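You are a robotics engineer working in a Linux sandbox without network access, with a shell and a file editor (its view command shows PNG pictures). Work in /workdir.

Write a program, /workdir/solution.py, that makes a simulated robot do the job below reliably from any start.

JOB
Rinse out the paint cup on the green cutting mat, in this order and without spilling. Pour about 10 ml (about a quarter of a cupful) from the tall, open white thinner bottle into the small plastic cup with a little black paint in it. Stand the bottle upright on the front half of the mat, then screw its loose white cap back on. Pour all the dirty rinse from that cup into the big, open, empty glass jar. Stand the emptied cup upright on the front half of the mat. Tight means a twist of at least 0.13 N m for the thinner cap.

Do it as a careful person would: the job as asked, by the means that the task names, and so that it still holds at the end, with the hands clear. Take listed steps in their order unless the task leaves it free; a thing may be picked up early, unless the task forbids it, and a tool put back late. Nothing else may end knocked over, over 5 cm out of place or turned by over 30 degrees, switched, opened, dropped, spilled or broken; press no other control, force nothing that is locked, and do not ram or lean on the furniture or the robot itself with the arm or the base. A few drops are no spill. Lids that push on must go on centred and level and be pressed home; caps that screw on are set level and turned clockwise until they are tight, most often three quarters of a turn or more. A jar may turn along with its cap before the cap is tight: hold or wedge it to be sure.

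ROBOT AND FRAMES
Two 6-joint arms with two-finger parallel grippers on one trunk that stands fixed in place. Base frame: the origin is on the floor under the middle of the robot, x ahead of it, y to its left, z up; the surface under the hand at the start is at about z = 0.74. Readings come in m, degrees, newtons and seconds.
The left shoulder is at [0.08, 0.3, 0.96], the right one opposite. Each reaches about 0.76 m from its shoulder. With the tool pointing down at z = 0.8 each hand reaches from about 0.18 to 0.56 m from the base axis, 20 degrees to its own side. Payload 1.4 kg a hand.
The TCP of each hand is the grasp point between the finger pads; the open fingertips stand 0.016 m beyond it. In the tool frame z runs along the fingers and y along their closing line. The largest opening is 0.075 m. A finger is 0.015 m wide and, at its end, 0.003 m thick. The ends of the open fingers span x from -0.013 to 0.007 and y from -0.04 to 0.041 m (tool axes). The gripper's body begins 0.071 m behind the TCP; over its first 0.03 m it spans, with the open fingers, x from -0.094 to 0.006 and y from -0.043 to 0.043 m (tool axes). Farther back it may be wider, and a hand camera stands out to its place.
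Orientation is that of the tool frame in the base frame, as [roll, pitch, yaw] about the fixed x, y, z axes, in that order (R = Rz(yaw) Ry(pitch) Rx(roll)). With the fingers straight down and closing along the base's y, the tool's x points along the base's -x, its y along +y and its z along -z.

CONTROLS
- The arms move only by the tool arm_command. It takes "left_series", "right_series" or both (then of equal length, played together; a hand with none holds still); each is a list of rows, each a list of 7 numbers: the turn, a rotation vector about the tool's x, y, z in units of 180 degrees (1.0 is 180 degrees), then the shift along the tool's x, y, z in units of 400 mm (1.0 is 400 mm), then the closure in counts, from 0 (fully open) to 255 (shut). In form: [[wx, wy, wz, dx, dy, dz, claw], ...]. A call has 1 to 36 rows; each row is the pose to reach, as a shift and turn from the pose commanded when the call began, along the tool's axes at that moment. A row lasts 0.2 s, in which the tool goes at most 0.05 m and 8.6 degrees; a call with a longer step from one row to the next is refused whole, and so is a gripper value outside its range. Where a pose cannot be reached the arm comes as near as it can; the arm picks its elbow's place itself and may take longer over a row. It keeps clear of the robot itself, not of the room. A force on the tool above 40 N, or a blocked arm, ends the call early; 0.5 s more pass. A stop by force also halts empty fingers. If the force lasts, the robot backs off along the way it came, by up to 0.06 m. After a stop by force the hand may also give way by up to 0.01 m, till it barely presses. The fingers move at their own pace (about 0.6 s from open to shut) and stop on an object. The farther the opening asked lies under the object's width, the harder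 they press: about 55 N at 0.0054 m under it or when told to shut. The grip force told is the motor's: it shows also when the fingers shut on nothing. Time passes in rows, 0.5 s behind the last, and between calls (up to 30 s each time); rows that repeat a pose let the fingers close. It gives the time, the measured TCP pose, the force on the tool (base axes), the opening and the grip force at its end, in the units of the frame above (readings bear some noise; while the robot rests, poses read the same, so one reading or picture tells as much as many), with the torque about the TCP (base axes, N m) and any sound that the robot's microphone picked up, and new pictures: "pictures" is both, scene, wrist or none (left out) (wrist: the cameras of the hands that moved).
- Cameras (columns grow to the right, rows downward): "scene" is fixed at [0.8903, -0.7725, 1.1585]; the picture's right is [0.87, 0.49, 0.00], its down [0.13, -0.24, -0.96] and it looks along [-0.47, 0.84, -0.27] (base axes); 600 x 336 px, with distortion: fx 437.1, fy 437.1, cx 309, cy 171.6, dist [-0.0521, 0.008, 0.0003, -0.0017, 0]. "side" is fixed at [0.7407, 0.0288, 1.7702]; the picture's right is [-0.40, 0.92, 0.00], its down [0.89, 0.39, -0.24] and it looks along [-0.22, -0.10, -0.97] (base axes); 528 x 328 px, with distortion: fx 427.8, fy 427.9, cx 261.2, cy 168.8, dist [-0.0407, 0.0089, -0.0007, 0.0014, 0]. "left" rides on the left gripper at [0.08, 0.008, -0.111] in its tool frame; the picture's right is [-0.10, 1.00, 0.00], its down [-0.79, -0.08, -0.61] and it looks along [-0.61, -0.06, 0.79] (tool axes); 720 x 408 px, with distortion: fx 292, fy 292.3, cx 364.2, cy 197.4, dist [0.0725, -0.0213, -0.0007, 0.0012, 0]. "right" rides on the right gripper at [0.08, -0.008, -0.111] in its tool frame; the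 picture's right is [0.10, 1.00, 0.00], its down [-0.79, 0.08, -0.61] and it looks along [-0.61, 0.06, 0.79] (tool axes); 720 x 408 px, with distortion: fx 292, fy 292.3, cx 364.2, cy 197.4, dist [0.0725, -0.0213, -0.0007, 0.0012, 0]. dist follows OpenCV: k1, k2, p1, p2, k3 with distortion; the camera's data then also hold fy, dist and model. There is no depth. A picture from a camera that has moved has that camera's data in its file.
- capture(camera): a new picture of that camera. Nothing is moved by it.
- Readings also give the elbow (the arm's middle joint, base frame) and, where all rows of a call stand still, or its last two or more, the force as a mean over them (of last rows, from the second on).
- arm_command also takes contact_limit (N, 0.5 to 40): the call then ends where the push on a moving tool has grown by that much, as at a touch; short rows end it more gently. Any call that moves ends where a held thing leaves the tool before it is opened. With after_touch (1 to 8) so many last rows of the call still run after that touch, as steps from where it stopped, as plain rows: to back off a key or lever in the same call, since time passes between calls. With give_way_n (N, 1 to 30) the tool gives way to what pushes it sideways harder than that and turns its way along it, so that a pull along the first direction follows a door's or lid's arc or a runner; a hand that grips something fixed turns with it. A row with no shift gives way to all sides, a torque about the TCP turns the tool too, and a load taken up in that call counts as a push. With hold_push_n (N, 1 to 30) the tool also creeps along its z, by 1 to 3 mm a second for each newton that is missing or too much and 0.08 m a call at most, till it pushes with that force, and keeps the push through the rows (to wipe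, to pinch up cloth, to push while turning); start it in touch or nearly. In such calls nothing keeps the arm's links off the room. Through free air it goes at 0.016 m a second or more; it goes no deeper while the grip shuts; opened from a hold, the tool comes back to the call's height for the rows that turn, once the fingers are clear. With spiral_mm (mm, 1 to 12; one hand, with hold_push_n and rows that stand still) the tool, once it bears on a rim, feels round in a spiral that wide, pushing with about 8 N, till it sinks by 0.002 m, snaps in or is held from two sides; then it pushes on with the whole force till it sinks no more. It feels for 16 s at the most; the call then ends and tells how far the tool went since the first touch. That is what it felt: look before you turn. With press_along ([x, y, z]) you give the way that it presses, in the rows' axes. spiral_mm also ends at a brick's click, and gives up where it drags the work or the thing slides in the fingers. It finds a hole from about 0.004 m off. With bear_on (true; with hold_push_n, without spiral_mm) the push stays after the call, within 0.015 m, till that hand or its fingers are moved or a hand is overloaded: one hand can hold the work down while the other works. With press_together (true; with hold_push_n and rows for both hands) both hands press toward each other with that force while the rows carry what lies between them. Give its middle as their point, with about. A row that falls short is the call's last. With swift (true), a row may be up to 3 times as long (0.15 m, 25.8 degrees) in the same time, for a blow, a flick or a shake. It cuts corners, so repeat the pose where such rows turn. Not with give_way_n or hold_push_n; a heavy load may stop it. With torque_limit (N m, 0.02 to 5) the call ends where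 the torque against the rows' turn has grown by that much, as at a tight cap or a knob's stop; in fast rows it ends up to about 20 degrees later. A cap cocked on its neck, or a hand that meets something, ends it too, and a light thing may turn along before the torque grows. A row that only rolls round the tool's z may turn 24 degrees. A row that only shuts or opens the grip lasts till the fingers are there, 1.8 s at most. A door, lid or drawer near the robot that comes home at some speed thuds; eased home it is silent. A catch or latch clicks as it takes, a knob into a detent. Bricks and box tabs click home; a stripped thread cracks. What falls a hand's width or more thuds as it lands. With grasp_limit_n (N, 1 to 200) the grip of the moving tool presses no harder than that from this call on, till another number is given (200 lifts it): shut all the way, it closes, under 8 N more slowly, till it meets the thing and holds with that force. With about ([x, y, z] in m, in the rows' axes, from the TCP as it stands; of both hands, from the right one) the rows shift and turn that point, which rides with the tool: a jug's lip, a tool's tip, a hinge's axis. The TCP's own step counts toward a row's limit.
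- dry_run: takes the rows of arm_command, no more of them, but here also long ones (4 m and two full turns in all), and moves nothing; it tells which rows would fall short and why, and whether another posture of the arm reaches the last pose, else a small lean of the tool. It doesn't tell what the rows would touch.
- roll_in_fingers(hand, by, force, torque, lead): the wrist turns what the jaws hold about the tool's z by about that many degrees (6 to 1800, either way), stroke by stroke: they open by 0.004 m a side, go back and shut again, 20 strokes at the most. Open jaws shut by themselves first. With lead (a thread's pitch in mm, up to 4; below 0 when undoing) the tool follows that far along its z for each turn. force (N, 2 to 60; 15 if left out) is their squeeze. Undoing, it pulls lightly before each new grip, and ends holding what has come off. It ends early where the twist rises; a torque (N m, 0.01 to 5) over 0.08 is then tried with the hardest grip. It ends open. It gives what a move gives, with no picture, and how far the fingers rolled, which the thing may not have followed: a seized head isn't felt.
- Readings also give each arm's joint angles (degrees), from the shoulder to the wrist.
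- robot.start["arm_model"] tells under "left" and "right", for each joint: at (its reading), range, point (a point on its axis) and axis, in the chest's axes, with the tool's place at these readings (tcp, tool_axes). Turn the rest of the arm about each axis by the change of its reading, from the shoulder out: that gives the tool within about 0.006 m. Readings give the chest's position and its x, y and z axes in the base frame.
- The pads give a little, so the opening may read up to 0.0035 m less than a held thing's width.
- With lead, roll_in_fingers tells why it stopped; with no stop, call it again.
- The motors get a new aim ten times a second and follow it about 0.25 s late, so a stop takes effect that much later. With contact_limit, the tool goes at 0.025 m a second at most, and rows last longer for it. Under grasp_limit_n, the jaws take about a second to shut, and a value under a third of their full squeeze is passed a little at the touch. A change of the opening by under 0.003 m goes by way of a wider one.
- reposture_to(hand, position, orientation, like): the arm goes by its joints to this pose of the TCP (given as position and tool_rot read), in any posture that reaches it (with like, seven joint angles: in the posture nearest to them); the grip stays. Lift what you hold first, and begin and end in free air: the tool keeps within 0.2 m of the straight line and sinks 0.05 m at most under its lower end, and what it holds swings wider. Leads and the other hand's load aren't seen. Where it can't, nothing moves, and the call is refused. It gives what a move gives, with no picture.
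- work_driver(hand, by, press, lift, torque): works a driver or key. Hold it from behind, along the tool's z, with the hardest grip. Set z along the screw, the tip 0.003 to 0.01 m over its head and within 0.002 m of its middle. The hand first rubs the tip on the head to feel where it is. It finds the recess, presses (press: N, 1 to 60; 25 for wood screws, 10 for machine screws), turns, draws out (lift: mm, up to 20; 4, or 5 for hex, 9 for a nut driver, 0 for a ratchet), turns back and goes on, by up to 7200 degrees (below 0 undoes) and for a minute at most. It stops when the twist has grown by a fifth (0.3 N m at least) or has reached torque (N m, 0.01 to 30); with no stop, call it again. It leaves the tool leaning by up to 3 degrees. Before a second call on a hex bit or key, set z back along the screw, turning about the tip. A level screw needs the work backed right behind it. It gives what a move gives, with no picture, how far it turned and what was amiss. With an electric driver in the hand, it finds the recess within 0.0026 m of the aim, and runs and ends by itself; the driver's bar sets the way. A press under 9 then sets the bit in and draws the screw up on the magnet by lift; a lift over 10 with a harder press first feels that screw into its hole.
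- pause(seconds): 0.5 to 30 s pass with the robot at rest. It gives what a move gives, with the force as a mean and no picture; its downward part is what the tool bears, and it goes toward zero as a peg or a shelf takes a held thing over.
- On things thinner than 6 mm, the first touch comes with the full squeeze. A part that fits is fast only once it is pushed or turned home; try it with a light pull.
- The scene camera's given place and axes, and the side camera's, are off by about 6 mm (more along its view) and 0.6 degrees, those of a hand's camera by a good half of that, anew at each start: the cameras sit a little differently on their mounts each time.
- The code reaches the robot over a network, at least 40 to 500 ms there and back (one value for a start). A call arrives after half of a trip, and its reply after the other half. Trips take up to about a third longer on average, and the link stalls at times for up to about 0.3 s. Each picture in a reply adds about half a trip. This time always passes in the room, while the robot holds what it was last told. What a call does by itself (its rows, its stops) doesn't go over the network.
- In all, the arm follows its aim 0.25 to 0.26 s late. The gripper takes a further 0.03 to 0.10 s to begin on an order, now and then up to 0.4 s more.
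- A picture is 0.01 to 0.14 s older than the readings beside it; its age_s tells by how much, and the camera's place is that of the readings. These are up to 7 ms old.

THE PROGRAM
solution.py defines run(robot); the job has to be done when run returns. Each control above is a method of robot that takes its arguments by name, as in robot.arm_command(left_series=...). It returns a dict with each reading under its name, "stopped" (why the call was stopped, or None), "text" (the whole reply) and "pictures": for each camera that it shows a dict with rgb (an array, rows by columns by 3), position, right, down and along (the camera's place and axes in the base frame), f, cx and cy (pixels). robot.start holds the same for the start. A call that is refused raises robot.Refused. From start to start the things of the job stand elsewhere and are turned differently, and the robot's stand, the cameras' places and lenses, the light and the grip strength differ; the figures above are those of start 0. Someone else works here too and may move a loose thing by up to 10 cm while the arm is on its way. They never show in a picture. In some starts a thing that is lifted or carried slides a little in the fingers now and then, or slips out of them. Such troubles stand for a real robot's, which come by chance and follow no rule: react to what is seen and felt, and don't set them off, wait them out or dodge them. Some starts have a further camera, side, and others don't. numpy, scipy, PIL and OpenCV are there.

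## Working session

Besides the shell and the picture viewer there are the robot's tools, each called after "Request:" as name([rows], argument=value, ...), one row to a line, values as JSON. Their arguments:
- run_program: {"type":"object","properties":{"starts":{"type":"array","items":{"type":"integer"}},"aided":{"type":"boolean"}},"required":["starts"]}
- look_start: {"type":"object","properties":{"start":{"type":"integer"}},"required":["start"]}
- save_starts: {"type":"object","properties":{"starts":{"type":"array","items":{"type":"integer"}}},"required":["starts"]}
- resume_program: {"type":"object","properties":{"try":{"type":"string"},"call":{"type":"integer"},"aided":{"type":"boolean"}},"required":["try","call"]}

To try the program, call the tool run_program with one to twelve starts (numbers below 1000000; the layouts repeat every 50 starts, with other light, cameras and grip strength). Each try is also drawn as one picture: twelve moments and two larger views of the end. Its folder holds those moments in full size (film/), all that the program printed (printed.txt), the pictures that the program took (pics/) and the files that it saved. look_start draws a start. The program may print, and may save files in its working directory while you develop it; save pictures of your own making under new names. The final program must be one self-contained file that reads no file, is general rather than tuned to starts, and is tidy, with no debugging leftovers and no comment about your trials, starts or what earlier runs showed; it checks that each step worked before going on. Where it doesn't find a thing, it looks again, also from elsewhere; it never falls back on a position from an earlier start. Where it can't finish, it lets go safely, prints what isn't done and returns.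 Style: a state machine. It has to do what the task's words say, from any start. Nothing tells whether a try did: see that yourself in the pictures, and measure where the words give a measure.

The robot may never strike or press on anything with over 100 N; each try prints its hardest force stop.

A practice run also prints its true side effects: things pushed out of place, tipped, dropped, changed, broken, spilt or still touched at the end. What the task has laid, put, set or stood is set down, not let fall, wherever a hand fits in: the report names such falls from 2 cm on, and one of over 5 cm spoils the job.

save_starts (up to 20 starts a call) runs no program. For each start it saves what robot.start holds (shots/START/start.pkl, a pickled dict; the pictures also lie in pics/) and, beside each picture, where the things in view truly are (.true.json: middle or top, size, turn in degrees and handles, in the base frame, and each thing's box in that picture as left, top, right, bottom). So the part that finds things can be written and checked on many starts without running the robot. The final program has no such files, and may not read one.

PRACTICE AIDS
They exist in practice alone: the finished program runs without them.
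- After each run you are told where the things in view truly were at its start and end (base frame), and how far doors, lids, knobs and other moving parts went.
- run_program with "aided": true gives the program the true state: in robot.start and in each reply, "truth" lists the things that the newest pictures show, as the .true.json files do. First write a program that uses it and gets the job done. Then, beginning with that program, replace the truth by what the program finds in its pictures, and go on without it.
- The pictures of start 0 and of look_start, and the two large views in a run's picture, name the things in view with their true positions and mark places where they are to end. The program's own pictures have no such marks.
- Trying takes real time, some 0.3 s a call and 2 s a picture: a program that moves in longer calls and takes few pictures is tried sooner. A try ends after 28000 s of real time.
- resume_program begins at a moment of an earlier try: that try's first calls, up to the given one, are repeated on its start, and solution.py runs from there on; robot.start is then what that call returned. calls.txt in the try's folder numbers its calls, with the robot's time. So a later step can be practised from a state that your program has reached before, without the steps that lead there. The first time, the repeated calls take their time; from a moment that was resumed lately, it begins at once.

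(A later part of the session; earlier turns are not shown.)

```bash
cd /workdir; cat src/d_world.py
```

```text
# --------------------------------------------------------------------------- what is on the mat

SHAPES = {"bottle": BOTTLE, "cap": CAP, "cup": CUP, "spare cup": CUP, "jar": JAR}
OTHER_LOOKS = {"bottle": [CAPPED_BOTTLE], "jar": [JAR_FROM_THE_SIDE]}
# The least outline score and the least support of a fit at which a shape counts as found.
EVIDENCE = {BOTTLE: (0.3, 0.42), CAP: (0.65, 0.58), CUP: (0.35, 0.55), JAR: (0.3, 0.48)}
CELL = GRID_PITCH / 10
# A cup whose bottom is less bright than this, against the mat, has paint in it.
DARK_BOTTOM = 1.0


def cells_in(low, high, step=CELL):
    return np.stack(np.meshgrid(np.arange(low[0], high[0], step), np.arange(low[1], high[1], step), [0.0],
                                indexing="ij"), -1)[:, :, 0]


def mat_bounds(views):
    """The corners of the green patch on the table."""
    cells = cells_in((0.2, -0.7), (1.0, 0.7), 0.004)
    votes = np.zeros(cells.shape[:2])
    for view in views:
        votes += view.sees(cells) * (view.at(view.mat, cells) - 0.3)
    labels, count = ndimage.label(ndimage.binary_opening(votes > 0, iterations=2))
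    sizes = np.bincount(labels.ravel(), minlength=2)[1:]
    if sizes.max() < 500:
        raise Setback("the mat is not seen")
    patch = np.isin(labels, 1 + np.nonzero(sizes > 0.2 * sizes.max())[0])
    xs, ys = cells[patch.sum(1) > 12, 0, 0], cells[0, patch.sum(0) > 6, 1]
    return np.array([xs[0], ys[0]]), np.array([xs[-1], ys[-1]])


def outline_scores(views, shape, places):
    """For each place, how well the views show the shape standing there against the mat."""
    scores = np.full(len(places), -1.0)
    opaque = shape in (BOTTLE, CAP)
    cloud = shape.surface[::7] * (0.8, 0.8, 0.9)
    alive = np.arange(len(places))
    for view in views:
        covered = view.sample(view.pale, view.project(places[alive, None] + cloud), outside=1) > 0.4
        alive = alive[covered.mean(1) > (0.85 if opaque else 0.5)]
    total, count = np.zeros(len(alive)), np.zeros(len(alive))
    for view in views if len(alive) else []:
        points, tangents = (part[:, shape.kinds != CREASE][:, ::3] for part in shape.edges(view.pose[:3, 3] - places[alive]))
        points = points + places[alive, None]
        pixels, normals = edge_pixels(view, points, tangents)
        inner, middle, outer = (view.sample(view.pale, pixels + k * normals) for k in (-2, 0, 3))
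        line = shape.kinds[shape.kinds != CREASE][::3] == LINE
        merit = np.clip((np.where(line, middle, np.maximum(inner, middle) / 2 + inner / 2) - outer) / 0.3, -1, 1)
        bright = view.sample(view.smooth, pixels - 2.5 * normals).min(-1) > 90
        if opaque:
            merit = np.where(bright, merit + 0.15, -0.3)
        elif shape is JAR:
            merit = np.where(bright, np.minimum(merit, 0), merit)
        seen = view.sees(points)
        total += (merit * seen).sum(1)
        count += np.maximum(seen.sum(1), 0.6 * seen.shape[1])
    scores[alive] = total / np.maximum(count, 1)
    return scores


def find_standing(views, shape, low, high):
    """The poses at which the shape is seen standing between two corners, the surest first."""
    least_score, least_support = EVIDENCE[shape]
    places = cells_in(low, high).reshape(-1, 3)
    scores = outline_scores(views, shape, places)
    found = []
    for _ in range(6):
        best = scores.argmax()
        if scores[best] < least_score:
            break
        frame, support = fit_shape(views, shape, standing(places[best]), 0.002)
        if support > least_support:
            found.append((scores[best] + support, frame))
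        scores[np.linalg.norm(places - places[best], axis=1) < 1.6 * shape.radius] = -1
    return [frame for _, frame in sorted(found, key=lambda item: -item[0])]


def recognise(view, name, frame):
    """Refines the pose of a standing thing; gives it and how sure it is that the thing is there (up to 1)."""
    results = []
    for shape in [SHAPES[name], *OTHER_LOOKS.get(name, ())]:
        found, support = fit_shape([view], shape, frame, 0.003, 0.0004 if view.on_grid else 0.002)
        results.append((found, (support + agreement(view, shape, found)) / 2))
    return max(results, key=lambda result: result[1])


def bottom_brightness(views, frame):
    """How bright a cup's bottom is, at its darkest, against the mat around it."""
    middle = frame[:3, 3]
    return min((np.median(view.at(view.smooth, middle + 0.008 * RING + 0.004 * UP)[:, 1])
                / np.median(view.at(view.smooth, middle + 0.04 * RING)[:, 1])
                for view in views if view.sees(middle)), default=np.inf)


def liquid_in(view, frame):
    """The millilitres in a standing cup, by the dark liquid's edge on its far wall; None if no edge shows."""
    middle, eye, step, floor = frame[:3, 3], view.pose[:3, 3], 0.0001, 0.001
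    levels = np.arange(-0.002, 0.035, step)
    radii = CUP.radius_at(levels) - 0.0009
    wall = np.array([direction(heading_of(middle - eye) + aside) for aside in range(-66, 67, 3)])
    points = middle + radii[:, None, None] * wall + levels[:, None, None] * UP
    pixels, normals = edge_pixels(view, points, np.cross(UP, wall))
    below, above = (view.sample(view.smooth[..., 1], pixels + side * normals) + 6 for side in (-1, 1))
    rim = view.project([middle + CUP.height * UP + CUP.radius * direction(heading) for heading in range(0, 360, 2)])
    rim_width = 2.2 + 0.001 * view.matrix[0, 0] / distance(eye, middle)
    weights = np.clip(cKDTree(rim).query(pixels)[0] - rim_width, 0, 1) * view.sees(points)
    # A level that lies mostly behind the near rim gets the benefit of the doubt.
    contrast = ((np.clip((above - below) / (above + below), -0.3, 0.3) * weights).sum(1) + 0.5) / (weights.sum(1) + 8)
    if contrast.max() < 0.07:
        return None
    slope = (np.clip(above - below, -30, 30) * weights).sum(1) / (weights.sum(1) + 1)
    level = levels[(slope * (np.abs(levels - levels[contrast.argmax()]) < 0.002)).argmax()]
    return float(1e6 * np.pi * step * (radii[(levels > floor) & (levels < level)] ** 2).sum())


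class Bench:
    """What is known of the mat and of the things on it."""

    VOXEL = 2 * CELL

    def __init__(self, low, high):
        self.low, self.high = low, high
        self.things, self.doubted, self.false_alarms = {}, set(), Counter()
        self.corner, self.field = np.zeros(3), np.ones((2, 2, 2))

    @property
    def middle(self):
        """The middle of the mat's front half."""
        return np.array([self.low[0] + 0.12, (self.low[1] + self.high[1]) / 2, 0])

    def vanished(self, view):
        """The things in whose place the view shows the bare mat."""
        def bare(shape, frame):
            points = transform(frame, shape.surface * (0.8, 0.8, 0.9))
            return np.mean(view.sees(points) & (view.at(view.pale, points) < 0.42)) > (0.5 if shape is JAR else 0.25)

        return [name for name, frame in self.things.items() if bare(SHAPES[name], frame)]

    def take_stock(self, views, names, clean_cup_near=None):
        """Finds the named things anew; one that is merely hidden keeps its place.

        The paint cup is the darker one, or, once emptied, the one nearer to where it was last.
        """
        gone = self.doubted.union(*map(self.vanished, views))
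        found, self.doubted = {}, set()
        for shape in (BOTTLE, CAP, CUP, JAR):
            wanted = [name for name in names if SHAPES[name] is shape]
            frames = [frame for frame in (find_standing(views, shape, self.low - 0.05, self.high + 0.05) if wanted else [])
                      if all(distance(frame[:2, 3], other[:2, 3]) > shape.radius + SHAPES[name].radius - 0.01
                             for name, other in found.items())]
            if "cup" in wanted and clean_cup_near is not None:
                frames = sorted(frames[:2], key=lambda frame: distance(frame[:2, 3], clean_cup_near[:2]))
            elif "cup" in wanted:
                frames = sorted(frames[:2], key=lambda frame: bottom_brightness(views, frame))
                if frames and bottom_brightness(views, frames[0]) > DARK_BOTTOM:
                    wanted.remove("cup")
            found.update(zip(wanted, frames))
        self.false_alarms.update(name for name in gone & set(found) & set(self.things)
                                 if distance(found[name][:3, 3], self.things[name][:3, 3]) < 0.006)
        self.things = {**{name: frame for name, frame in self.things.items() if name not in gone}, **found}

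    def map_clutter(self, views):
        """Space is free where some view shows the bare mat through it, and above that."""
        def clear(points):
            return np.any([view.sees(points) & (view.at(view.mat, points) > 0.5) for view in views], 0)

        cells = cells_in(self.low - 0.16, self.high + 0.2, self.VOXEL)
        known = [transform(frame, SHAPES[name].surface) for name, frame in self.things.items()]
        explained = np.array([view.at(view.silhouette(known), cells) > 0.5 for view in views])
        seen = np.array([view.sees(cells) for view in views])
        inside = np.all((cells[..., :2] > self.low + 0.008) & (cells[..., :2] < self.high - 0.008), -1)
        covered = inside & ~clear(cells) & ((seen & ~explained).any(0) | ~explained.any(0))
        labels, _ = ndimage.label(covered, np.ones((3, 3)))
        covered &= np.bincount(labels.ravel())[labels] > 4
        heights = np.full(covered.shape, -1.0)
        for z in np.arange(0.005, 0.245, 0.005):
            heights[covered] = z
            covered[covered] = ~clear(cells[covered] + z * UP)
        # Off the mat nothing proves space free, so it counts as taken, but for the aisle at the left.
        x, y = cells[..., 0], cells[..., 1]
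        heights[(x > self.low[0]) & ((x > self.high[0]) | (y < self.low[1]) | (y > self.high[1] + 0.15))] = 0.18
        solid = np.arange(0, 0.32, self.VOXEL) <= heights[..., None]
        self.corner, self.field = cells[0, 0], (ndimage.distance_transform_edt(~solid) - 0.5) * self.VOXEL

    def clutter_gap(self, points):
        voxels = np.moveaxis((points - self.corner) / self.VOXEL, -1, 0)
        return ndimage.map_coordinates(self.field, voxels, order=1, mode="nearest")

    def table_gap(self, points):
        beside = np.maximum(self.low[0] - points[..., 0], points[..., 1] - self.high[1]) - 0.015
        return np.where(beside > 0, np.hypot(beside, np.maximum(points[..., 2], 0)), points[..., 2])

    def on_front_half(self, places, margin=0.0):
        x, y = np.moveaxis(places - self.middle, -1, 0)[:2]
        return (np.abs(x) < 0.1 - margin) & (np.abs(y) < (self.high[1] - self.low[1]) / 2 - 0.065 - margin)
```

```bash
cd /workdir; cat src/e_plan.py
```

```text
# --------------------------------------------------------------------------- room for the arms

AMPLE_ROOM, GOOD_ROOM, LEAST_ROOM = 0.025, 0.018, 0.006
TRUNK_FRONT = 0.11
# Balls (x, y, z, radius) that cover the palm, its motors, and the camera with its boom.
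HAND_BALLS = np.array([(x, y, -0.077, 0.016) for x in np.linspace(-0.08, -0.008, 4) for y in (-0.036, -0.012, 0.012, 0.036)]
                      + [(-0.044, 0, z, 0.036) for z in (-0.115, -0.145, -0.175)]
                      + [(x, y, -0.135 + 0.25 * x, 0.014) for x in (0, 0.025, 0.05) for y in (-0.014, 0.014)]
                      + [(0.086, y, -0.118, 0.021) for y in (-0.01, 0.01)])
# Radii of the balls that cover the wrist's motor, the forearm and the upper arm.
ARM_RADII = np.array([0.043, 0.036] + [0.045, 0.045, 0.045, 0.047, 0.053, 0.06, 0.068, 0.072] + [0.06, 0.05, 0.05])


def finger_balls(opening):
    balls = []
    for z in (0.015, 0.006, -0.004, -0.014, -0.024, -0.034, -0.045, -0.062):
        back, thick = (np.interp(-z, -FINGER_SECTIONS[:, 0], FINGER_SECTIONS[:, k]) for k in (1, 2))
        balls += [(x, side * (opening + thick) / 2, z, thick / 2) for side in (-1, 1)
                  for x in np.linspace(FINGER_FRONT - thick / 3, back + thick / 2, int(2.5 - back / 0.025))]
    return np.array(balls)


def arm_balls(arm, q, opening, load=()):
    """Centres, for each row of q, and radii of the balls that cover fingers, load, hand and arm."""
    tools, slopes, joints = arm.chain(q)
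    local = np.vstack([finger_balls(opening), np.pad(np.reshape(load, (-1, 3)), ((0, 0), (0, 1))), HAND_BALLS])
    hand = local[:, :3] @ tools[:, :3, :3].transpose(0, 2, 1) + tools[:, None, :3, 3]
    axis = slopes[:, 3:, 4] * np.sign(arm.axes[4] @ (arm.points[4] - arm.points[3]))
    corners = joints[:, 4] + 0.025 * axis, joints[:, 3], joints[:, 2], joints[:, 1]
    links = [np.linspace(a, b, count, endpoint=False, axis=1) for a, b, count in zip(corners, corners[1:], (2, 7, 4))]
    return np.concatenate([hand, *links], 1), np.concatenate([local[:, 3], ARM_RADII])


def without(things, name):
    return {key: frame for key, frame in things.items() if key != name}


class Space:
    """The room that one arm has among the things, the clutter and the other arm.

    held names what it carries, and grip is that thing's pose in the tool frame.
    """

    def __init__(self, bench, arm, things, other_balls=None, held=None, grip=None):
        self.bench, self.arm, self.things, self.other_balls = bench, arm, things, other_balls
        self.held, self.grip = held, grip

    def holding(self, name, grip):
        return Space(self.bench, self.arm, without(self.things, name), self.other_balls, name, grip)

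    def beside(self, other_balls):
        return Space(self.bench, self.arm, self.things, other_balls, self.held, self.grip)

    def bulk(self, q, opening=None):
        """Balls that the other arm must keep clear of while this one takes all of these postures."""
        centres, radii = self.balls(q, opening)
        return centres.reshape(-1, 3), np.tile(radii, len(centres))

    def sweep(self, tools, opening=None):
        return self.bulk(self.arm.solve(tools)[0], opening)

    def balls(self, q, opening=None):
        shape = SHAPES.get(self.held)
        load = transform(self.grip, shape.surface) if shape else ()
        return arm_balls(self.arm, q, opening or (2 * shape.radius if shape else FULL_OPENING), load)

    def gaps(self, points, spared=None, count=None):
        """How far points lie from all but the table; the first count of them may touch the spared thing."""
        gaps = self.bench.clutter_gap(points)
        for name, frame in self.things.items():
            gap = SHAPES[name].gap(transform(inverse(frame), points))
            if name == spared:
                gap[..., :count] = 1
                gap += 0.012
            gaps = np.minimum(gaps, gap)
        if self.other_balls:
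            centres, radii = self.other_balls
            apart, nearest = cKDTree(centres).query(points, 4, distance_upper_bound=0.17)
            gaps = np.minimum(gaps, (apart - np.append(radii, 0)[nearest]).min(-1) - self.arm.berth)
        return gaps

    def clearance(self, q, touching=None, opening=None):
        """The least gap for each row of q. The fingers and the load may touch the table and the named thing."""
        centres, radii = self.balls(q, opening)
        hand = len(radii) - len(ARM_RADII)
        delicate = hand - len(HAND_BALLS)
        table = self.bench.table_gap(centres)
        table[:, :hand] = np.minimum(table[:, :hand], centres[:, :hand, 0] - TRUNK_FRONT)
        table[:, :delicate] += AMPLE_ROOM if touching else 0
        return (np.minimum(table, self.gaps(centres, touching, delicate)) - radii).min(1)

    def room(self, courses, touching=None, opening=None):
        """For each course of tool poses, the least clearance; a joint near its limit counts as little."""
        courses = np.array(courses)
        room = np.full(len(courses), AMPLE_ROOM)
        for step in reversed(range(courses.shape[1])):
            alive = np.nonzero(room > LEAST_ROOM)[0]
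            if len(alive):
                q, margins = self.arm.solve(courses[alive, step])
                room[alive] = np.minimum(room[alive], 0.002 * margins)
                alive, q = alive[margins > 0], q[margins > 0]
            if len(alive):
                room[alive] = np.minimum(room[alive], self.clearance(q, touching, opening))
        return room

    def detour(self, goal, back, height, bulge):
        """Joint angles and margins of a way that draws back, rises to a height, crosses over and comes down.

        Midway it bulges out from the shoulder. A held thing is kept upright on it.
        """
        arm, start = self.arm, self.arm.tool
        outward = [direction(bearing(arm, end[:3, 3])) for end in (start, goal)]
        first, last = (shifted(end, max(0, height - end[2, 3]) * UP - back * out) for end, out in zip((start, goal), outward))
        rise, crossing, descent = straight(start, first), straight(first, last), straight(last, goal)
        if self.held or bulge:
            arc = bulge * np.sin(np.linspace(0, np.pi, len(crossing) + 1)[1:])
            return arm.solve(rise + [shifted(tool, out * unit(sum(outward))) for tool, out in zip(crossing, arc)] + descent)
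        q, margins = arm.solve(rise + descent)
        return np.insert(q, len(rise), np.linspace(q[len(rise) - 1], q[len(rise)], 30), 0), margins

    def route(self, goal, least_height=0.0):
        """Joint angles along a free way to the tool pose, as direct as it can be; if possible, over least_height."""
        def length(detour):
            back, height, bulge = detour
            return back + height + abs(bulge) + 20 * max(0, least_height - height)

        def gaps(q):
            return np.array([self.clearance(q), self.beside(None).clearance(q)])

        arm, ends = self.arm, np.array([self.arm.tool[:3, 3], goal[:3, 3]])
        end_gaps = gaps(np.vstack([arm.q, arm.reach(goal)]))[:, None]
        heights = np.append(np.arange(ends[:, 2].min(), 0.42, 0.02), 0.42)
        best, least_lack = None, 0.01
        for detour in sorted(itertools.product((0, 0.07, 0.14), heights, (0, -0.05, 0.05, -0.11, 0.11)), key=length):
            route, margins = self.detour(goal, *detour)
            if margins[1:].min() < 0:
                continue
            # Near a tight end the way may be as tight, but it has to open up from there.
            from_ends = np.linalg.norm(arm.chain(route)[0][:, None, :3, 3] - ends, axis=-1)
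            wanted = np.minimum((end_gaps + 0.2 * from_ends).min(-1) - 0.006, GOOD_ROOM)
            lack = (wanted - gaps(route)).max()
            if lack < least_lack:
                best, least_lack = route, lack
            if lack < 0:
                break
        if best is None:
            raise Setback(f"there is no free way for the {arm.side} arm")
        return best


# --------------------------------------------------------------------------- plans

# A way to grasp: the tool's point that goes on the thing's axis, at which heights and pitches,
# the way in (along the heading and up), the squeeze in newtons, and how far it is then lifted.
CARRY_HEIGHT = 0.05
Grasp = namedtuple("Grasp", "point heights pitches approach force lift", defaults=[CARRY_HEIGHT])
WEIGHTS = {"bottle": 2.0, "cap": 0.0, "cup": 0.15}
GRASPS = {"bottle": Grasp((0, 0, -0.002), (0.105, 0.115, 0.095), (18, 23, 12), (-0.075, 0.015), 40),
          "cap": Grasp((0.002, 0, 0.0105), (0.0105,), (54, 47, 62, 70, 42), (-0.03, 0.05), 40),
          "cup": Grasp((-0.005, 0, 0.003), (0.033,), (50, 42, 60, 75), (-0.04, 0.045), 12)}
STEADYING = Grasp((0, 0, 0.006), (0.055, 0.045, 0.065, 0.075), (14, 9, 19), (-0.06, 0.012), 40, 0.0)
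Reach = namedtuple("Reach", "arm before tool")
Choice = namedtuple("Choice", "merit value")
READY_TILT = 64
FULL_TILTS = {BOTTLE: 92, CUP: 102}


def first_choice(choices):
    """The best of the choices, or the first that has good room."""
    best = None
    for choice in filter(None, choices):
        best = choice if best is None or choice.merit > best.merit else best
        if best.merit >= GOOD_ROOM:
            break
    return best


def weakest(choice, *conditions):
    """The choice, rated by the worst of it and of what must go with it."""
    return Choice(min(each.merit for each in (choice, *conditions)), choice.value) if choice and all(conditions) else None


def roundabout(*steps):
    """The merit of a way that takes extra steps."""
    return Choice(0.4 * min(step.merit for step in steps), None) if all(steps) else None


def best_with(choices, condition):
    """The best of ranked choices, when each is rated along with the plan that condition makes for it."""
    best = None
    for choice in choices:
        if best and best.merit >= min(choice.merit - 0.002, GOOD_ROOM):
            break
        best = first_choice([best, weakest(choice, condition(choice.value))])
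    return best


def decided(choice, purpose):
    if not choice:
        raise Setback(f"there is no room to {purpose}")
    return choice.value


def ranked(values, room, penalties):
    """The values that have enough room, by their room less their penalty."""
    merits = room - penalties
    return [Choice(merits[k], values[k]) for k in np.argsort(-merits) if room[k] > LEAST_ROOM]


def choose(values, room, penalties):
    return first_choice(ranked(values, room, penalties))


def bearing(arm, place):
    return heading_of(place[:2] - arm.points[0, :2])


def plan_grasp(space, name, grasp, pitches=None):
    """The tool poses before and at the grasp."""
    place = space.things[name][:3, 3]
    courses, penalties = [], []
    for swing, (rank, height), pitch in itertools.product(range(-72, 73, 8), enumerate(grasp.heights),
                                                          pitches or grasp.pitches):
        heading = bearing(space.arm, place) + swing
        tool = tool_at(place + height * UP, heading, pitch, grasp.point)
        away = grasp.approach[0] * direction(heading) + grasp.approach[1] * UP
        courses.append([shifted(tool, away), shifted(tool, away / 2), tool, shifted(tool, grasp.lift * UP)])
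        penalties.append(1e-4 * abs(swing) + 0.001 * (rank + grasp.pitches.index(pitch)))
    return choose([Reach(space.arm, *course[::2]) for course in courses], space.room(courses, name), np.array(penalties))


class Pour(namedtuple("Pour", "vessel target place heading spin veer")):
    """A way to pour from one shape into another that stands at a place.

    The vessel tilts toward the heading and is spun about its own axis by spin. While it is
    upright, the heading differs by veer, which eases the wrist.
    """

    def at(self, tilt):
        """The vessel's pose, with its lip as low as leaves a safe gap."""
        vessel, target = self.vessel, self.target
        heading = self.heading + np.interp(tilt, (0, READY_TILT - 4), (self.veer, 0))
        axes = about_z(heading) @ about_y(tilt)
        lip = self.place + (target.height + 0.014) * UP - 0.25 * target.profile[-1, 0] * direction(heading)
        frame = pose(axes, lip - axes @ (vessel.profile[-1, 0], 0, vessel.height))
        points = transform(frame, vessel.surface) - self.place
        aside = np.hypot(points[:, 0], points[:, 1]) - target.radius
        floor = np.maximum(np.interp(aside, (0.002, 0.01, 0.05), (target.height + 0.012, target.height, 0.014)),
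                           np.interp(tilt, (40, READY_TILT), (CARRY_HEIGHT, 0)))
        return pose(axes @ about_z(self.spin), frame[:3, 3] + max(0, (floor - points[:, 2]).max()) * UP)


def plan_pours(space, target):
    """Ways to pour from the held vessel: which way to tilt it, and over which part of its rim."""
    place, release = space.things[target][:3, 3], inverse(space.grip)
    shape, ahead = SHAPES[space.held], facing(release)
    # A cup's fingers flank its rim, so it must pour between them.
    sides = range(-48, 49, 16) if shape is CUP else (-120, -105, -90, -75, -60, -45, 45, 60, 75, 90, 105, 120)
    pours, courses, penalties = [], [], []
    for aside, veer in itertools.product(range(-180, 180, 10), (0, -45, 45)):
        pour = Pour(shape, SHAPES[target], place, bearing(space.arm, place) + aside, 0, veer)
        frames = np.array([pour.at(tilt) for tilt in np.linspace(0, FULL_TILTS[shape], 8)])
        for side in sides:
            if not veer or abs(wrapped(aside + side + veer)) < abs(wrapped(aside + side)):
                pours.append(pour._replace(spin=side - ahead))
                courses.append(frames @ pose(about_z(side - ahead), 0) @ release)
                penalties.append(0.003 * abs(direction(aside)[0]) + 2e-5 * abs(veer)
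                                 + (2e-6 * side ** 2 if shape is CUP else 5e-5 * abs(abs(side) - 75)))
    return ranked(pours, space.room(courses, target), np.array(penalties))


def plan_pour(space, target, other):
    """The best way to pour; from the bottle, it must be one that the other arm can watch."""
    pours = plan_pours(space, target)
    if space.held == "cup":
        return first_choice(pours)
    watching = Space(space.bench, other, space.things)
    return best_with(pours[:60], lambda pour: plan_watch(watching, space, pour))


def plan_take_and_pour(space, name, target, other):
    """A grasp of the vessel with which it can then be poured into the target."""
    def with_pour(grasp):
        holding = space.holding(name, inverse(grasp.value.tool) @ space.things[name])
        return weakest(grasp, plan_pour(holding, target, other))

    grasps = (plan_grasp(space, name, GRASPS[name], [pitch]) for pitch in GRASPS[name].pitches)
    return first_choice(map(with_pour, filter(None, grasps)))


def plan_set_down(space, site):
    """The pose in which the held thing is best stood on the site."""
    release = inverse(space.grip)
    ahead = bearing(space.arm, site) - facing(release)
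    swings = np.arange(-72, 73, 12)
    frames = [pose(about_z(ahead + swing), site) for swing in swings]
    courses = [[shifted(frame @ release, 0.03 * UP), frame @ release] for frame in frames]
    exits = [[backed_off(course[1], GRASPS[space.held])] for course in courses]
    empty = Space(space.bench, space.arm, space.things, space.other_balls)
    return choose(frames, np.minimum(space.room(courses, space.held, FULL_OPENING), empty.room(exits, space.held)),
                  1e-4 * np.abs(swings))


def backed_off(tool, grasp):
    return shifted(tool, grasp.approach[0] * direction(facing(tool)) + grasp.approach[1] * UP)


def free_sites(space, radius):
    """Places on the front half of the mat for a thing of this radius, and the bare mat around each."""
    bench = space.bench
    sites = cells_in(bench.low + (0.04, 0), bench.high, 0.015).reshape(-1, 3)
    sites = sites[bench.on_front_half(sites, 0.015)]
    spare = np.minimum(space.gaps(sites), space.gaps(sites + 0.036 * UP)) - radius
    return sites[spare > 0.008], spare[spare > 0.008]


def plan_site(space, *prospects):
    """Where to stand the held thing. Each prospect plans a later step for the things as they then stand."""
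    def test(stage, frame):
        if stage == 0:
            return plan_set_down(space, frame[:3, 3])
        return weakest(Choice(1, frame), prospects[stage - 1]({**space.things, space.held: frame}))

    # Best first: a site is only tested further while no other promises more. Its weakest merits count first.
    queue = [([-min(spare - 0.003, GOOD_ROOM)] + [-GOOD_ROOM] * (len(prospects) + 1), 0,
              distance(site, space.arm.tool[:3, 3]), rank, standing(site))
             for rank, (site, spare) in enumerate(zip(*free_sites(space, SHAPES[space.held].radius)))]
    heapq.heapify(queue)
    while queue:
        lacks, passed, way, rank, frame = heapq.heappop(queue)
        if -passed > len(prospects):
            return Choice(-lacks[0], frame)
        if choice := test(-passed, frame):
            lacks = sorted(lacks + [-choice.merit], reverse=True)[:-1]
            heapq.heappush(queue, (lacks, passed - 1, way, rank, choice.value))
    return None


# Heights of the cap's lower edge when it hovers over the neck, has caught on it, is set on it and is screwed home.
CAP_HOVER, CAP_CAUGHT, CAP_SET, CAP_HOME = 0.195, 0.175, 0.169, 0.166
STROKE, STROKE_OPENING = 60, 0.045
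Capping = namedtuple("Capping", "arm pitch heading hold")


def stroke_pose(place, heading, pitch, lift=0.0):
    return tool_at(place + (CAP_HOME + 0.0065 + lift) * UP, heading, pitch, GRASPS["cap"].point)


def plan_capping(space, holder, pitches):
    """For each pitch, the heading at which the strokes begin, and the other arm's low grasp of the bottle."""
    steadying = Space(space.bench, holder, space.things)
    place, swings = space.things["bottle"][:3, 3], np.arange(-48, 49, 8)
    headings = bearing(space.arm, place) + STROKE / 2 + swings
    for pitch in pitches:
        def strokes(heading):
            return [stroke_pose(place, heading - turn, pitch, lift)
                    for turn, lift in ((0, 0.04), (STROKE, 0.04), (STROKE / 2, 0), (0, 0), (STROKE, 0))]

        def hold(heading):
            return plan_grasp(steadying.beside(space.sweep(strokes(heading), STROKE_OPENING)), "bottle", STEADYING)

        room = space.room([*map(strokes, headings)], "bottle", STROKE_OPENING)
        if best := best_with(ranked(headings, room, 1e-4 * np.abs(swings)), hold):
            yield Choice(best.merit, Capping(space.arm, pitch, best.value, hold(best.value).value))


def plan_take_cap(space, holder):
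    """A grasp of the cap with which it can be screwed on while the other arm steadies the bottle."""
    grasp = GRASPS["cap"]
    return first_choice(weakest(plan_grasp(space, "cap", grasp, [capping.value.pitch]), capping)
                        for capping in plan_capping(space, holder, grasp.pitches))


def look_pose(arm, target, reach, elevation, heading, dip=15, squint=0):
    """The tool pose whose camera sees the target dip degrees under the middle of its picture, then turned aside by squint."""
    camera = target - reach * (about_z(heading) @ about_y(elevation))[:, 0]
    return tool_at(camera, heading + squint, elevation + 37.7 - dip, arm.mount[:3, 3])


def plan_look(space, target, subject, reach, elevation, heading):
    """A pose, near the one asked for, from which the camera has a free sight of the subject at the target."""
    options = np.array(list(itertools.product((1, 1.15, 1.3, 1.5, 1.75, 2), (0, -12, -6, 6, 14),
                                              range(-60, 61, 15), (15, 24, 4), (0, -25, 25))))
    tools = np.array([look_pose(space.arm, target, reach * further, elevation + higher, heading + aside, dip, squint)
                      for further, higher, aside, dip, squint in options])
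    sight = np.linspace(target, (tools @ space.arm.mount)[:, :3, 3], 30, axis=1)[:, 3:]
    room = space.room(tools[:, None])
    if subject:
        room = np.minimum(room, space.gaps(sight, subject).min(1) - 0.008)
    penalties = np.abs(options - (1, 0, 0, 15, 0)) @ (0.018, 2e-4, 1e-4, 8e-5, 3e-5) + 0.005 * (options[:, 1] < -10)
    return choose(tools, room, penalties)


def plan_watch(space, pourer, pour, elevation=54):
    """Where the free hand sees into the cup while the bottle is poured; pourer is the other hand's space."""
    tools = np.array([pour.at(tilt) for tilt in np.linspace(READY_TILT, FULL_TILTS[BOTTLE], 5)]) @ inverse(pourer.grip)
    return plan_look(space.beside(pourer.sweep(tools)), pour.place + 0.012 * UP, "cup", 0.25, elevation, pour.heading + 180)


def rest_pose(arm, middle):
    """Drawn back to the arm's own side, with the camera on the mat."""
    camera = arm.points[0] * (1, 1, 0) + (0.16, 0.11 * np.sign(arm.points[0, 1]), 0.35)
    return tool_at(camera, np.clip(heading_of(middle - camera), -45, 45), 50, arm.mount[:3, 3])
```

```bash
cd /workdir; sed -n 1,330p src/f_job.py
```

```text
# --------------------------------------------------------------------------- skills

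# A hand this high passes over anything that stands on the mat.
SAFE_HEIGHT = 0.26


class Hands:
    """What the robot can do on the bench: look, take, tilt and put down."""

    def __init__(self, robot):
        self.body = Body(robot)
        self.bench = None
        self.pour = None

    def carrier(self, name):
        return next((arm for arm in self.body.arms if arm.held == name), None)

    def space(self, arm):
        other = self.body.other(arm)
        balls = Space(self.bench, other, {}, None, other.held, other.grip).bulk(other.q[None], other.opening)
        return Space(self.bench, arm, self.bench.things, balls, arm.held, arm.grip)

    def travel(self, arm, goal, least_height=0.0):
        self.body.play({arm: arm.timed(self.space(arm).route(goal, least_height), 0.5 if arm.held else 1.0)})

    def park(self, arm, least_height=0.0):
        goal = rest_pose(arm, self.bench.middle)
        if distance(arm.tool[:3, 3], goal[:3, 3]) > 0.02:
            self.travel(arm, goal, least_height)

    def settle(self, arm, goal, tolerance, away=0.008 * UP):
        """Ends near the goal. Joints stick, so each correction backs off and comes anew."""
        self.body.move(arm, goal, 0.2, rest=1)
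        for _ in range(4):
            note("settle", (arm.tool - goal)[:3, 3] * 1000, np.degrees(twist_between(goal, arm.tool)[3:]))
            if distance(arm.tool[:3, 3], goal[:3, 3]) < tolerance:
                break
            self.body.follow(arm, through(arm.tool, shifted(goal, away), goal), 0.1, rest=1)

    def look(self, arm):
        view = self.body.look(arm)
        view.obstruct(*self.space(arm).other_balls)
        return view

    def lose(self, name):
        self.bench.doubted.add(name)
        raise Setback(f"the {name} is no longer where it stood")

    def check(self, arm):
        """Takes a view, and makes sure that nothing in it has been moved."""
        view = self.look(arm)
        for name in self.bench.vanished(view):
            note("vanished", name, view=view, frame=self.bench.things[name])
            self.lose(name)
        return view

    def confirm(self, arm, name):
        """Makes sure that the thing still stands where it was seen, and refines its place.

        Where its outline is faint, the other hand looks too.
        """
        view = self.check(arm)
        frame, sureness = recognise(view, name, self.bench.things[name])
        note("confirm", name, view.on_grid, sureness, (frame - self.bench.things[name])[:3, 3] * 1000, view=view, frame=frame)
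        needed = 0.46 * 0.85 ** self.bench.false_alarms[name]
        if sureness < needed:
            second = self.check(self.body.other(arm))
            note("second", name, second.on_grid, recognise(second, name, self.bench.things[name])[1], view=second, frame=self.bench.things[name])
            if sureness + recognise(second, name, self.bench.things[name])[1] < 1.65 * needed:
                self.lose(name)
        if sureness > 0.38:
            self.bench.things[name] = standing(frame[:2, 3])
        return view

    def watch(self, arm, name, reach, elevation, heading):
        target = transform(self.bench.things[name], SHAPES[name].height / 3 * UP)
        self.travel(arm, decided(plan_look(self.space(arm), target, name, reach, elevation, heading), f"see the {name}"))
        return self.confirm(arm, name)

    def measure_grip(self, arm):
        """Finds how the held thing sits in the fingers now."""
        shape = SHAPES[arm.held]
        for _ in range(3):
            if not arm.still_holds:
                raise Setback(f"the {arm.held} has slipped out of the fingers")
            view, before = self.look(arm), arm.load
            pivot = inverse(arm.grip)[2, 3]
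            fits = [fit_shape([view], shape, before, 0.0015, 0.003, 1.5, pivot)]
            fits += [fit_shape([view], shape, before @ standing((0, 0), -slide), 0.003, 0.004, 5, pivot)
                     for slide in np.arange(0, 0.2 * shape.height, 0.007)]
            frame, support = max(fits, key=lambda fit: fit[1] + 0.06 * (fit is fits[0]))
            note("grip", arm.held, support, arm.opening * 1000, twist_between(arm.grip, inverse(arm.tool) @ frame) * ([1000] * 3 + [57.3] * 3), np.array([f[1] for f in fits]), view=view, frame=frame)
            if support > 0.38:
                arm.grip = inverse(arm.tool) @ frame
                if distance(transform(before, pivot * UP), transform(frame, pivot * UP)) < 0.008:
                    break
            self.body.wait(arm, 4)
        return view

    def grasp(self, reach, name, force):
        """Closes the fingers on a standing thing, looking on the way in that it is still there."""
        arm, shape = reach.arm, SHAPES[name]
        planned = self.bench.things[name][:3, 3]
        self.watch(arm, name, 0.26, 25 if shape is BOTTLE else 45, facing(reach.tool))
        self.travel(arm, reach.before)
        self.confirm(arm, name)
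        arm.way_out = reach.before
        self.settle(arm, shifted(reach.tool, self.bench.things[name][:3, 3] - planned), 0.003 if shape is BOTTLE else 0.002,
                    0.15 * (reach.before - reach.tool)[:3, 3])
        self.confirm(arm, name)
        self.close_on(arm, name, force)

    def close_on(self, arm, name, force):
        self.body.set_grip(arm, 0, force)
        note("grasped", name, arm.opening * 1000)
        if not -0.009 < arm.opening - 2 * SHAPES[name].radius < 0.004:
            raise Setback(f"the fingers did not close on the {name}")

    def take(self, reach, name):
        arm = reach.arm
        self.grasp(reach, name, GRASPS[name].force)
        grip = inverse(arm.tool) @ self.bench.things.pop(name)
        off_centre = transform(grip, inverse(grip)[2, 3] * UP)[1]
        arm.held, arm.grip, arm.width, arm.way_out = name, shifted(grip, (0, -off_centre, 0)), arm.opening, None
        arm.lift, arm.lift_point = WEIGHTS[name], transform(grip, SHAPES[name].height / 4 * UP)
        self.body.move(arm, shifted(arm.tool, CARRY_HEIGHT * UP), 0.2, rest=2)
        self.measure_grip(arm)
        self.check(self.body.other(arm))

    def tilting(self, arm, tilt, pace):
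        """The timed path that brings the held vessel to this tilt of the pour."""
        now = tilt_of(arm.load)
        tilts = np.linspace(now, tilt, int(abs(tilt - now) / 5) + 2)[1:]
        return arm.timed(arm.reach([self.pour.at(each) @ inverse(arm.grip) for each in tilts]), pace)

    def tilt(self, arm, tilt, pace, **options):
        self.body.play({arm: self.tilting(arm, tilt, pace)}, **options)

    def splash(self, arm, tilt):
        """Tilts the bottle for a moment and back in one call, so that no delay can prolong the flow."""
        path, ready = self.tilting(arm, tilt, 0.5), arm.reach(self.pour.at(READY_TILT) @ inverse(arm.grip))
        if self.space(arm).clearance(path, "cup").min() < 0.002:
            raise Setback("there is no more room to tilt the bottle")
        way_back = path[::-1] + np.linspace(0, ready[0] - path[0], len(path))
        self.body.play({arm: np.vstack([path, path[-1], path[-1], way_back])}, learn=0, rest=3)

    def let_go(self, arm):
        arm.held, arm.lift = None, 0.0
        if arm.claw:
            self.body.set_grip(arm, FULL_OPENING)
        way_out, arm.way_out = arm.way_out, None
        if way_out is not None:
            self.body.move(arm, way_out, 0.3)

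    def put_down(self, arm, *prospects):
        """Stands the held thing where the later steps that the prospects plan have room."""
        body, name = self.body, arm.held
        self.check(body.other(arm))
        frame = decided(plan_site(self.space(arm), *prospects) or plan_site(self.space(arm)), f"stand the {name}")
        note("site", name, frame[:2, 3] * 1000)
        self.travel(arm, shifted(frame, 0.03 * UP) @ inverse(arm.grip))
        self.measure_grip(arm)
        for height, pace, lift in ((0.008, 0.15, arm.lift), (-0.0015, 0.05, arm.lift), (-0.0025, 0.02, 0.0)):
            arm.lift = lift
            body.move(arm, shifted(frame, height * UP) @ inverse(arm.grip), pace, learn=0.5 * (height > 0))
            note("down", (arm.load - frame)[:3, 3] * 1000, tilt_of(arm.load), arm.force)
        if arm.load[2, 3] > 0.012 or tilt_of(arm.load) > 8:
            raise Setback(f"the {name} does not come to stand on the mat")
        self.bench.things[name] = standing(arm.load[:2, 3])
        arm.way_out = backed_off(frame @ inverse(arm.grip), GRASPS[name])
        self.let_go(arm)
        self.confirm(arm, name)
        self.park(arm)


# --------------------------------------------------------------------------- the job

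DOSE, LEAST_DOSE, DREGS = 10.0, 9.2, 0.8  # ml
FIRST_TILT, LAST_TILT = 83.5, 90
TIGHTENING_TORQUE = 0.2  # N m
TURNING_GRIP = 20  # N; with this squeeze the fingers slip before they could strip the thread
LEAST_CAP_TURN = 220
SHOULDER, WRIST = [1], [3, 4]
# Where the cap is slid to in search of the neck: to the side and ahead. Sight is least sure about the distance.
SEARCH_PATTERN = 0.0011 * np.array([(aside, ahead) for aside in (0, 1, -1) for ahead in (-1, -2, -3, 0, 1, 2, 3)])
# Pairs of viewpoints for a survey: how far to the hand's own side it aims, how far it turns inward, its elevation.
VIEWPOINTS = (((0.13, 0, 48), (0.08, 40, 52)), ((0.18, -10, 58), (-0.05, 50, 46)), ((0.0, 20, 62), (-0.12, 35, 40)))


class Job(Hands):
    """The state machine. Each state is a method that returns the next state."""

    MOST_SETBACKS, MOST_STATES = 12, 70

    def __init__(self, robot):
        super().__init__(robot)
        self.paint, self.dosing_tilt = None, FIRST_TILT
        self.poured = self.dose_checked = self.cap_on = self.cap_tight = self.emptied = False
        self.capping = self.cup_place = None
        self.cap_turn = self.setbacks = 0

    def run(self):
        state = self.first_survey
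        for _ in range(self.MOST_STATES):
            note("STATE", state.__name__, _time.process_time())
            try:
                state = state()
            except Setback as setback:
                print(f"{state.__name__}: {setback}")
                note("SETBACK", setback)
                self.setbacks += 1
                state = self.recover if self.bench and self.setbacks < self.MOST_SETBACKS else None
            if state is None:
                break
        self.finish()

    def in_place(self, name):
        return bool(self.bench) and name in self.bench.things and self.bench.on_front_half(self.bench.things[name][:3, 3])

    def next_step(self):
        if self.paint is None:
            return self.measure_paint
        if self.carrier("bottle"):
            return self.stand_bottle if self.poured else self.pour_thinner
        if self.carrier("cap"):
            return self.steady_bottle
        if self.carrier("cup"):
            return self.empty_cup if self.cap_tight and not self.emptied else self.stand_cup
        if not (self.poured and self.in_place("bottle")):
            return self.take_bottle
        if not self.dose_checked:
            return self.check_dose
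        if not self.cap_tight:
            return self.steady_bottle if self.cap_on else self.take_cap
        return self.inspect if self.emptied and self.in_place("cup") else self.take_cup

    # Plans for the steps, with whichever arm suits, for things that stand as given.

    def by_either_arm(self, things, first, plan):
        arms = first, self.body.other(first)
        return first_choice(plan(Space(self.bench, arm, things), other) for arm, other in (arms, arms[::-1]))

    def plan_filling(self, things):
        return self.by_either_arm(things, self.body.left, lambda space, other: plan_take_and_pour(space, "bottle", "cup", other))

    def plan_closing(self, things):
        return self.by_either_arm(things, self.body.right, plan_take_cap if "cap" in things else
                                  lambda space, other: first_choice(plan_capping(space, other, GRASPS["cap"].pitches)))

    def plan_emptying(self, things):
        return self.by_either_arm(without(things, "cap"), self.body.right,
                                  lambda space, other: plan_take_and_pour(space, "cup", "jar", other))

    def plan_shifting(self, things, name):
        return self.by_either_arm(things, self.body.left, lambda space, _: plan_grasp(space, name, GRASPS[name]))

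    # The states.

    def first_survey(self):
        """Calibrates both arms on the mat's grid and finds the things."""
        body = self.body
        views = {name: View(picture) for name, picture in body.robot.start["pictures"].items()}
        for arm in body.arms:
            views[arm.side].attach(views[arm.side].pose @ inverse(arm.mount), arm.opening)
        self.bench = Bench(*mat_bounds(views.values()))
        replies = [body.play({arm: arm.timed(arm.solve(look_pose(arm, *self.viewpoint(arm, *each)))[0], 1) for arm in body.arms},
                             rest=1, pictures="wrist") for each in VIEWPOINTS[0]]
        views = []
        for arm in body.arms:
            arm.mount = fit_mount([reply["pictures"][arm.side] for reply in replies], arm.mount)
            for reply in replies:
                arm.read(reply)
                views.append(body.look(arm, reply["pictures"][arm.side]))
        self.take_stock(views)
        for arm in body.arms:
            self.park(arm)
        return self.next_step()

    def viewpoint(self, arm, aside, inward, elevation):
        side = np.sign(arm.points[0, 1])
        return self.bench.middle + (0, side * aside, 0), 0.42, elevation, -side * inward

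    def take_stock(self, views):
        bench, views = self.bench, [view for view in views if view.on_grid]
        if len(views) < 2:
            raise Setback("the mat's grid is not seen")
        names = [name for name in SHAPES if not (self.carrier(name) or name == "cap" and self.cap_on)]
        hands_free = not any(arm.held for arm in self.body.arms)
        if not bench.things:
            bench.low, bench.high = mat_bounds(views)
        bench.take_stock(views, names, self.cup_place if self.emptied else None)
        if hands_free:
            bench.map_clutter(views)
        note("things", *[x for k, v in self.bench.things.items() for x in (k, v[:2, 3] * 1000)], view=views, things=dict(bench.things), bounds=(bench.low, bench.high))
        for name in names:
            if name not in bench.things and name != "spare cup":
                raise Setback(f"the {name} is not seen")

    def recover(self):
        """Stops any flow, draws the empty hands back and rights what is still held."""
        arms = sorted(self.body.arms, key=lambda arm: -arm.tool[2, 3])
        for arm in arms:
            if arm.held == "cup":
                self.cup_place = arm.load[:3, 3]
            if self.carries_liquid(arm) and tilt_of(arm.load) > READY_TILT + 5:
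                self.tilt(arm, READY_TILT, 0.6)
        # An arm that is hindered tries again when the other has gone.
        for arm in [arm for arm in sorted(arms, key=self.carries_liquid) if not succeeds(self.stand_down, arm)]:
            self.stand_down(arm)
        return self.survey

    def carries_liquid(self, arm):
        return arm.still_holds and arm.held != "cap"

    def stand_down(self, arm):
        if not arm.still_holds:
            self.let_go(arm)
        if not self.carries_liquid(arm):
            self.park(arm, SAFE_HEIGHT)
        elif self.pour and tilt_of(arm.load) > 15:
            self.tilt(arm, 0, 0.6)

    def survey(self):
        """Finds the things anew with the free hands; each survey looks from other places than the last."""
        views = []
        for arm in (arm for arm in self.body.arms if not arm.held):
            views.append(self.look(arm))
            for each in VIEWPOINTS[(self.setbacks - bool(self.body.origin is not None)) % len(VIEWPOINTS)]:
                target, *outlook = self.viewpoint(arm, *each)
                if choice := plan_look(self.space(arm), target, None, *outlook):
```

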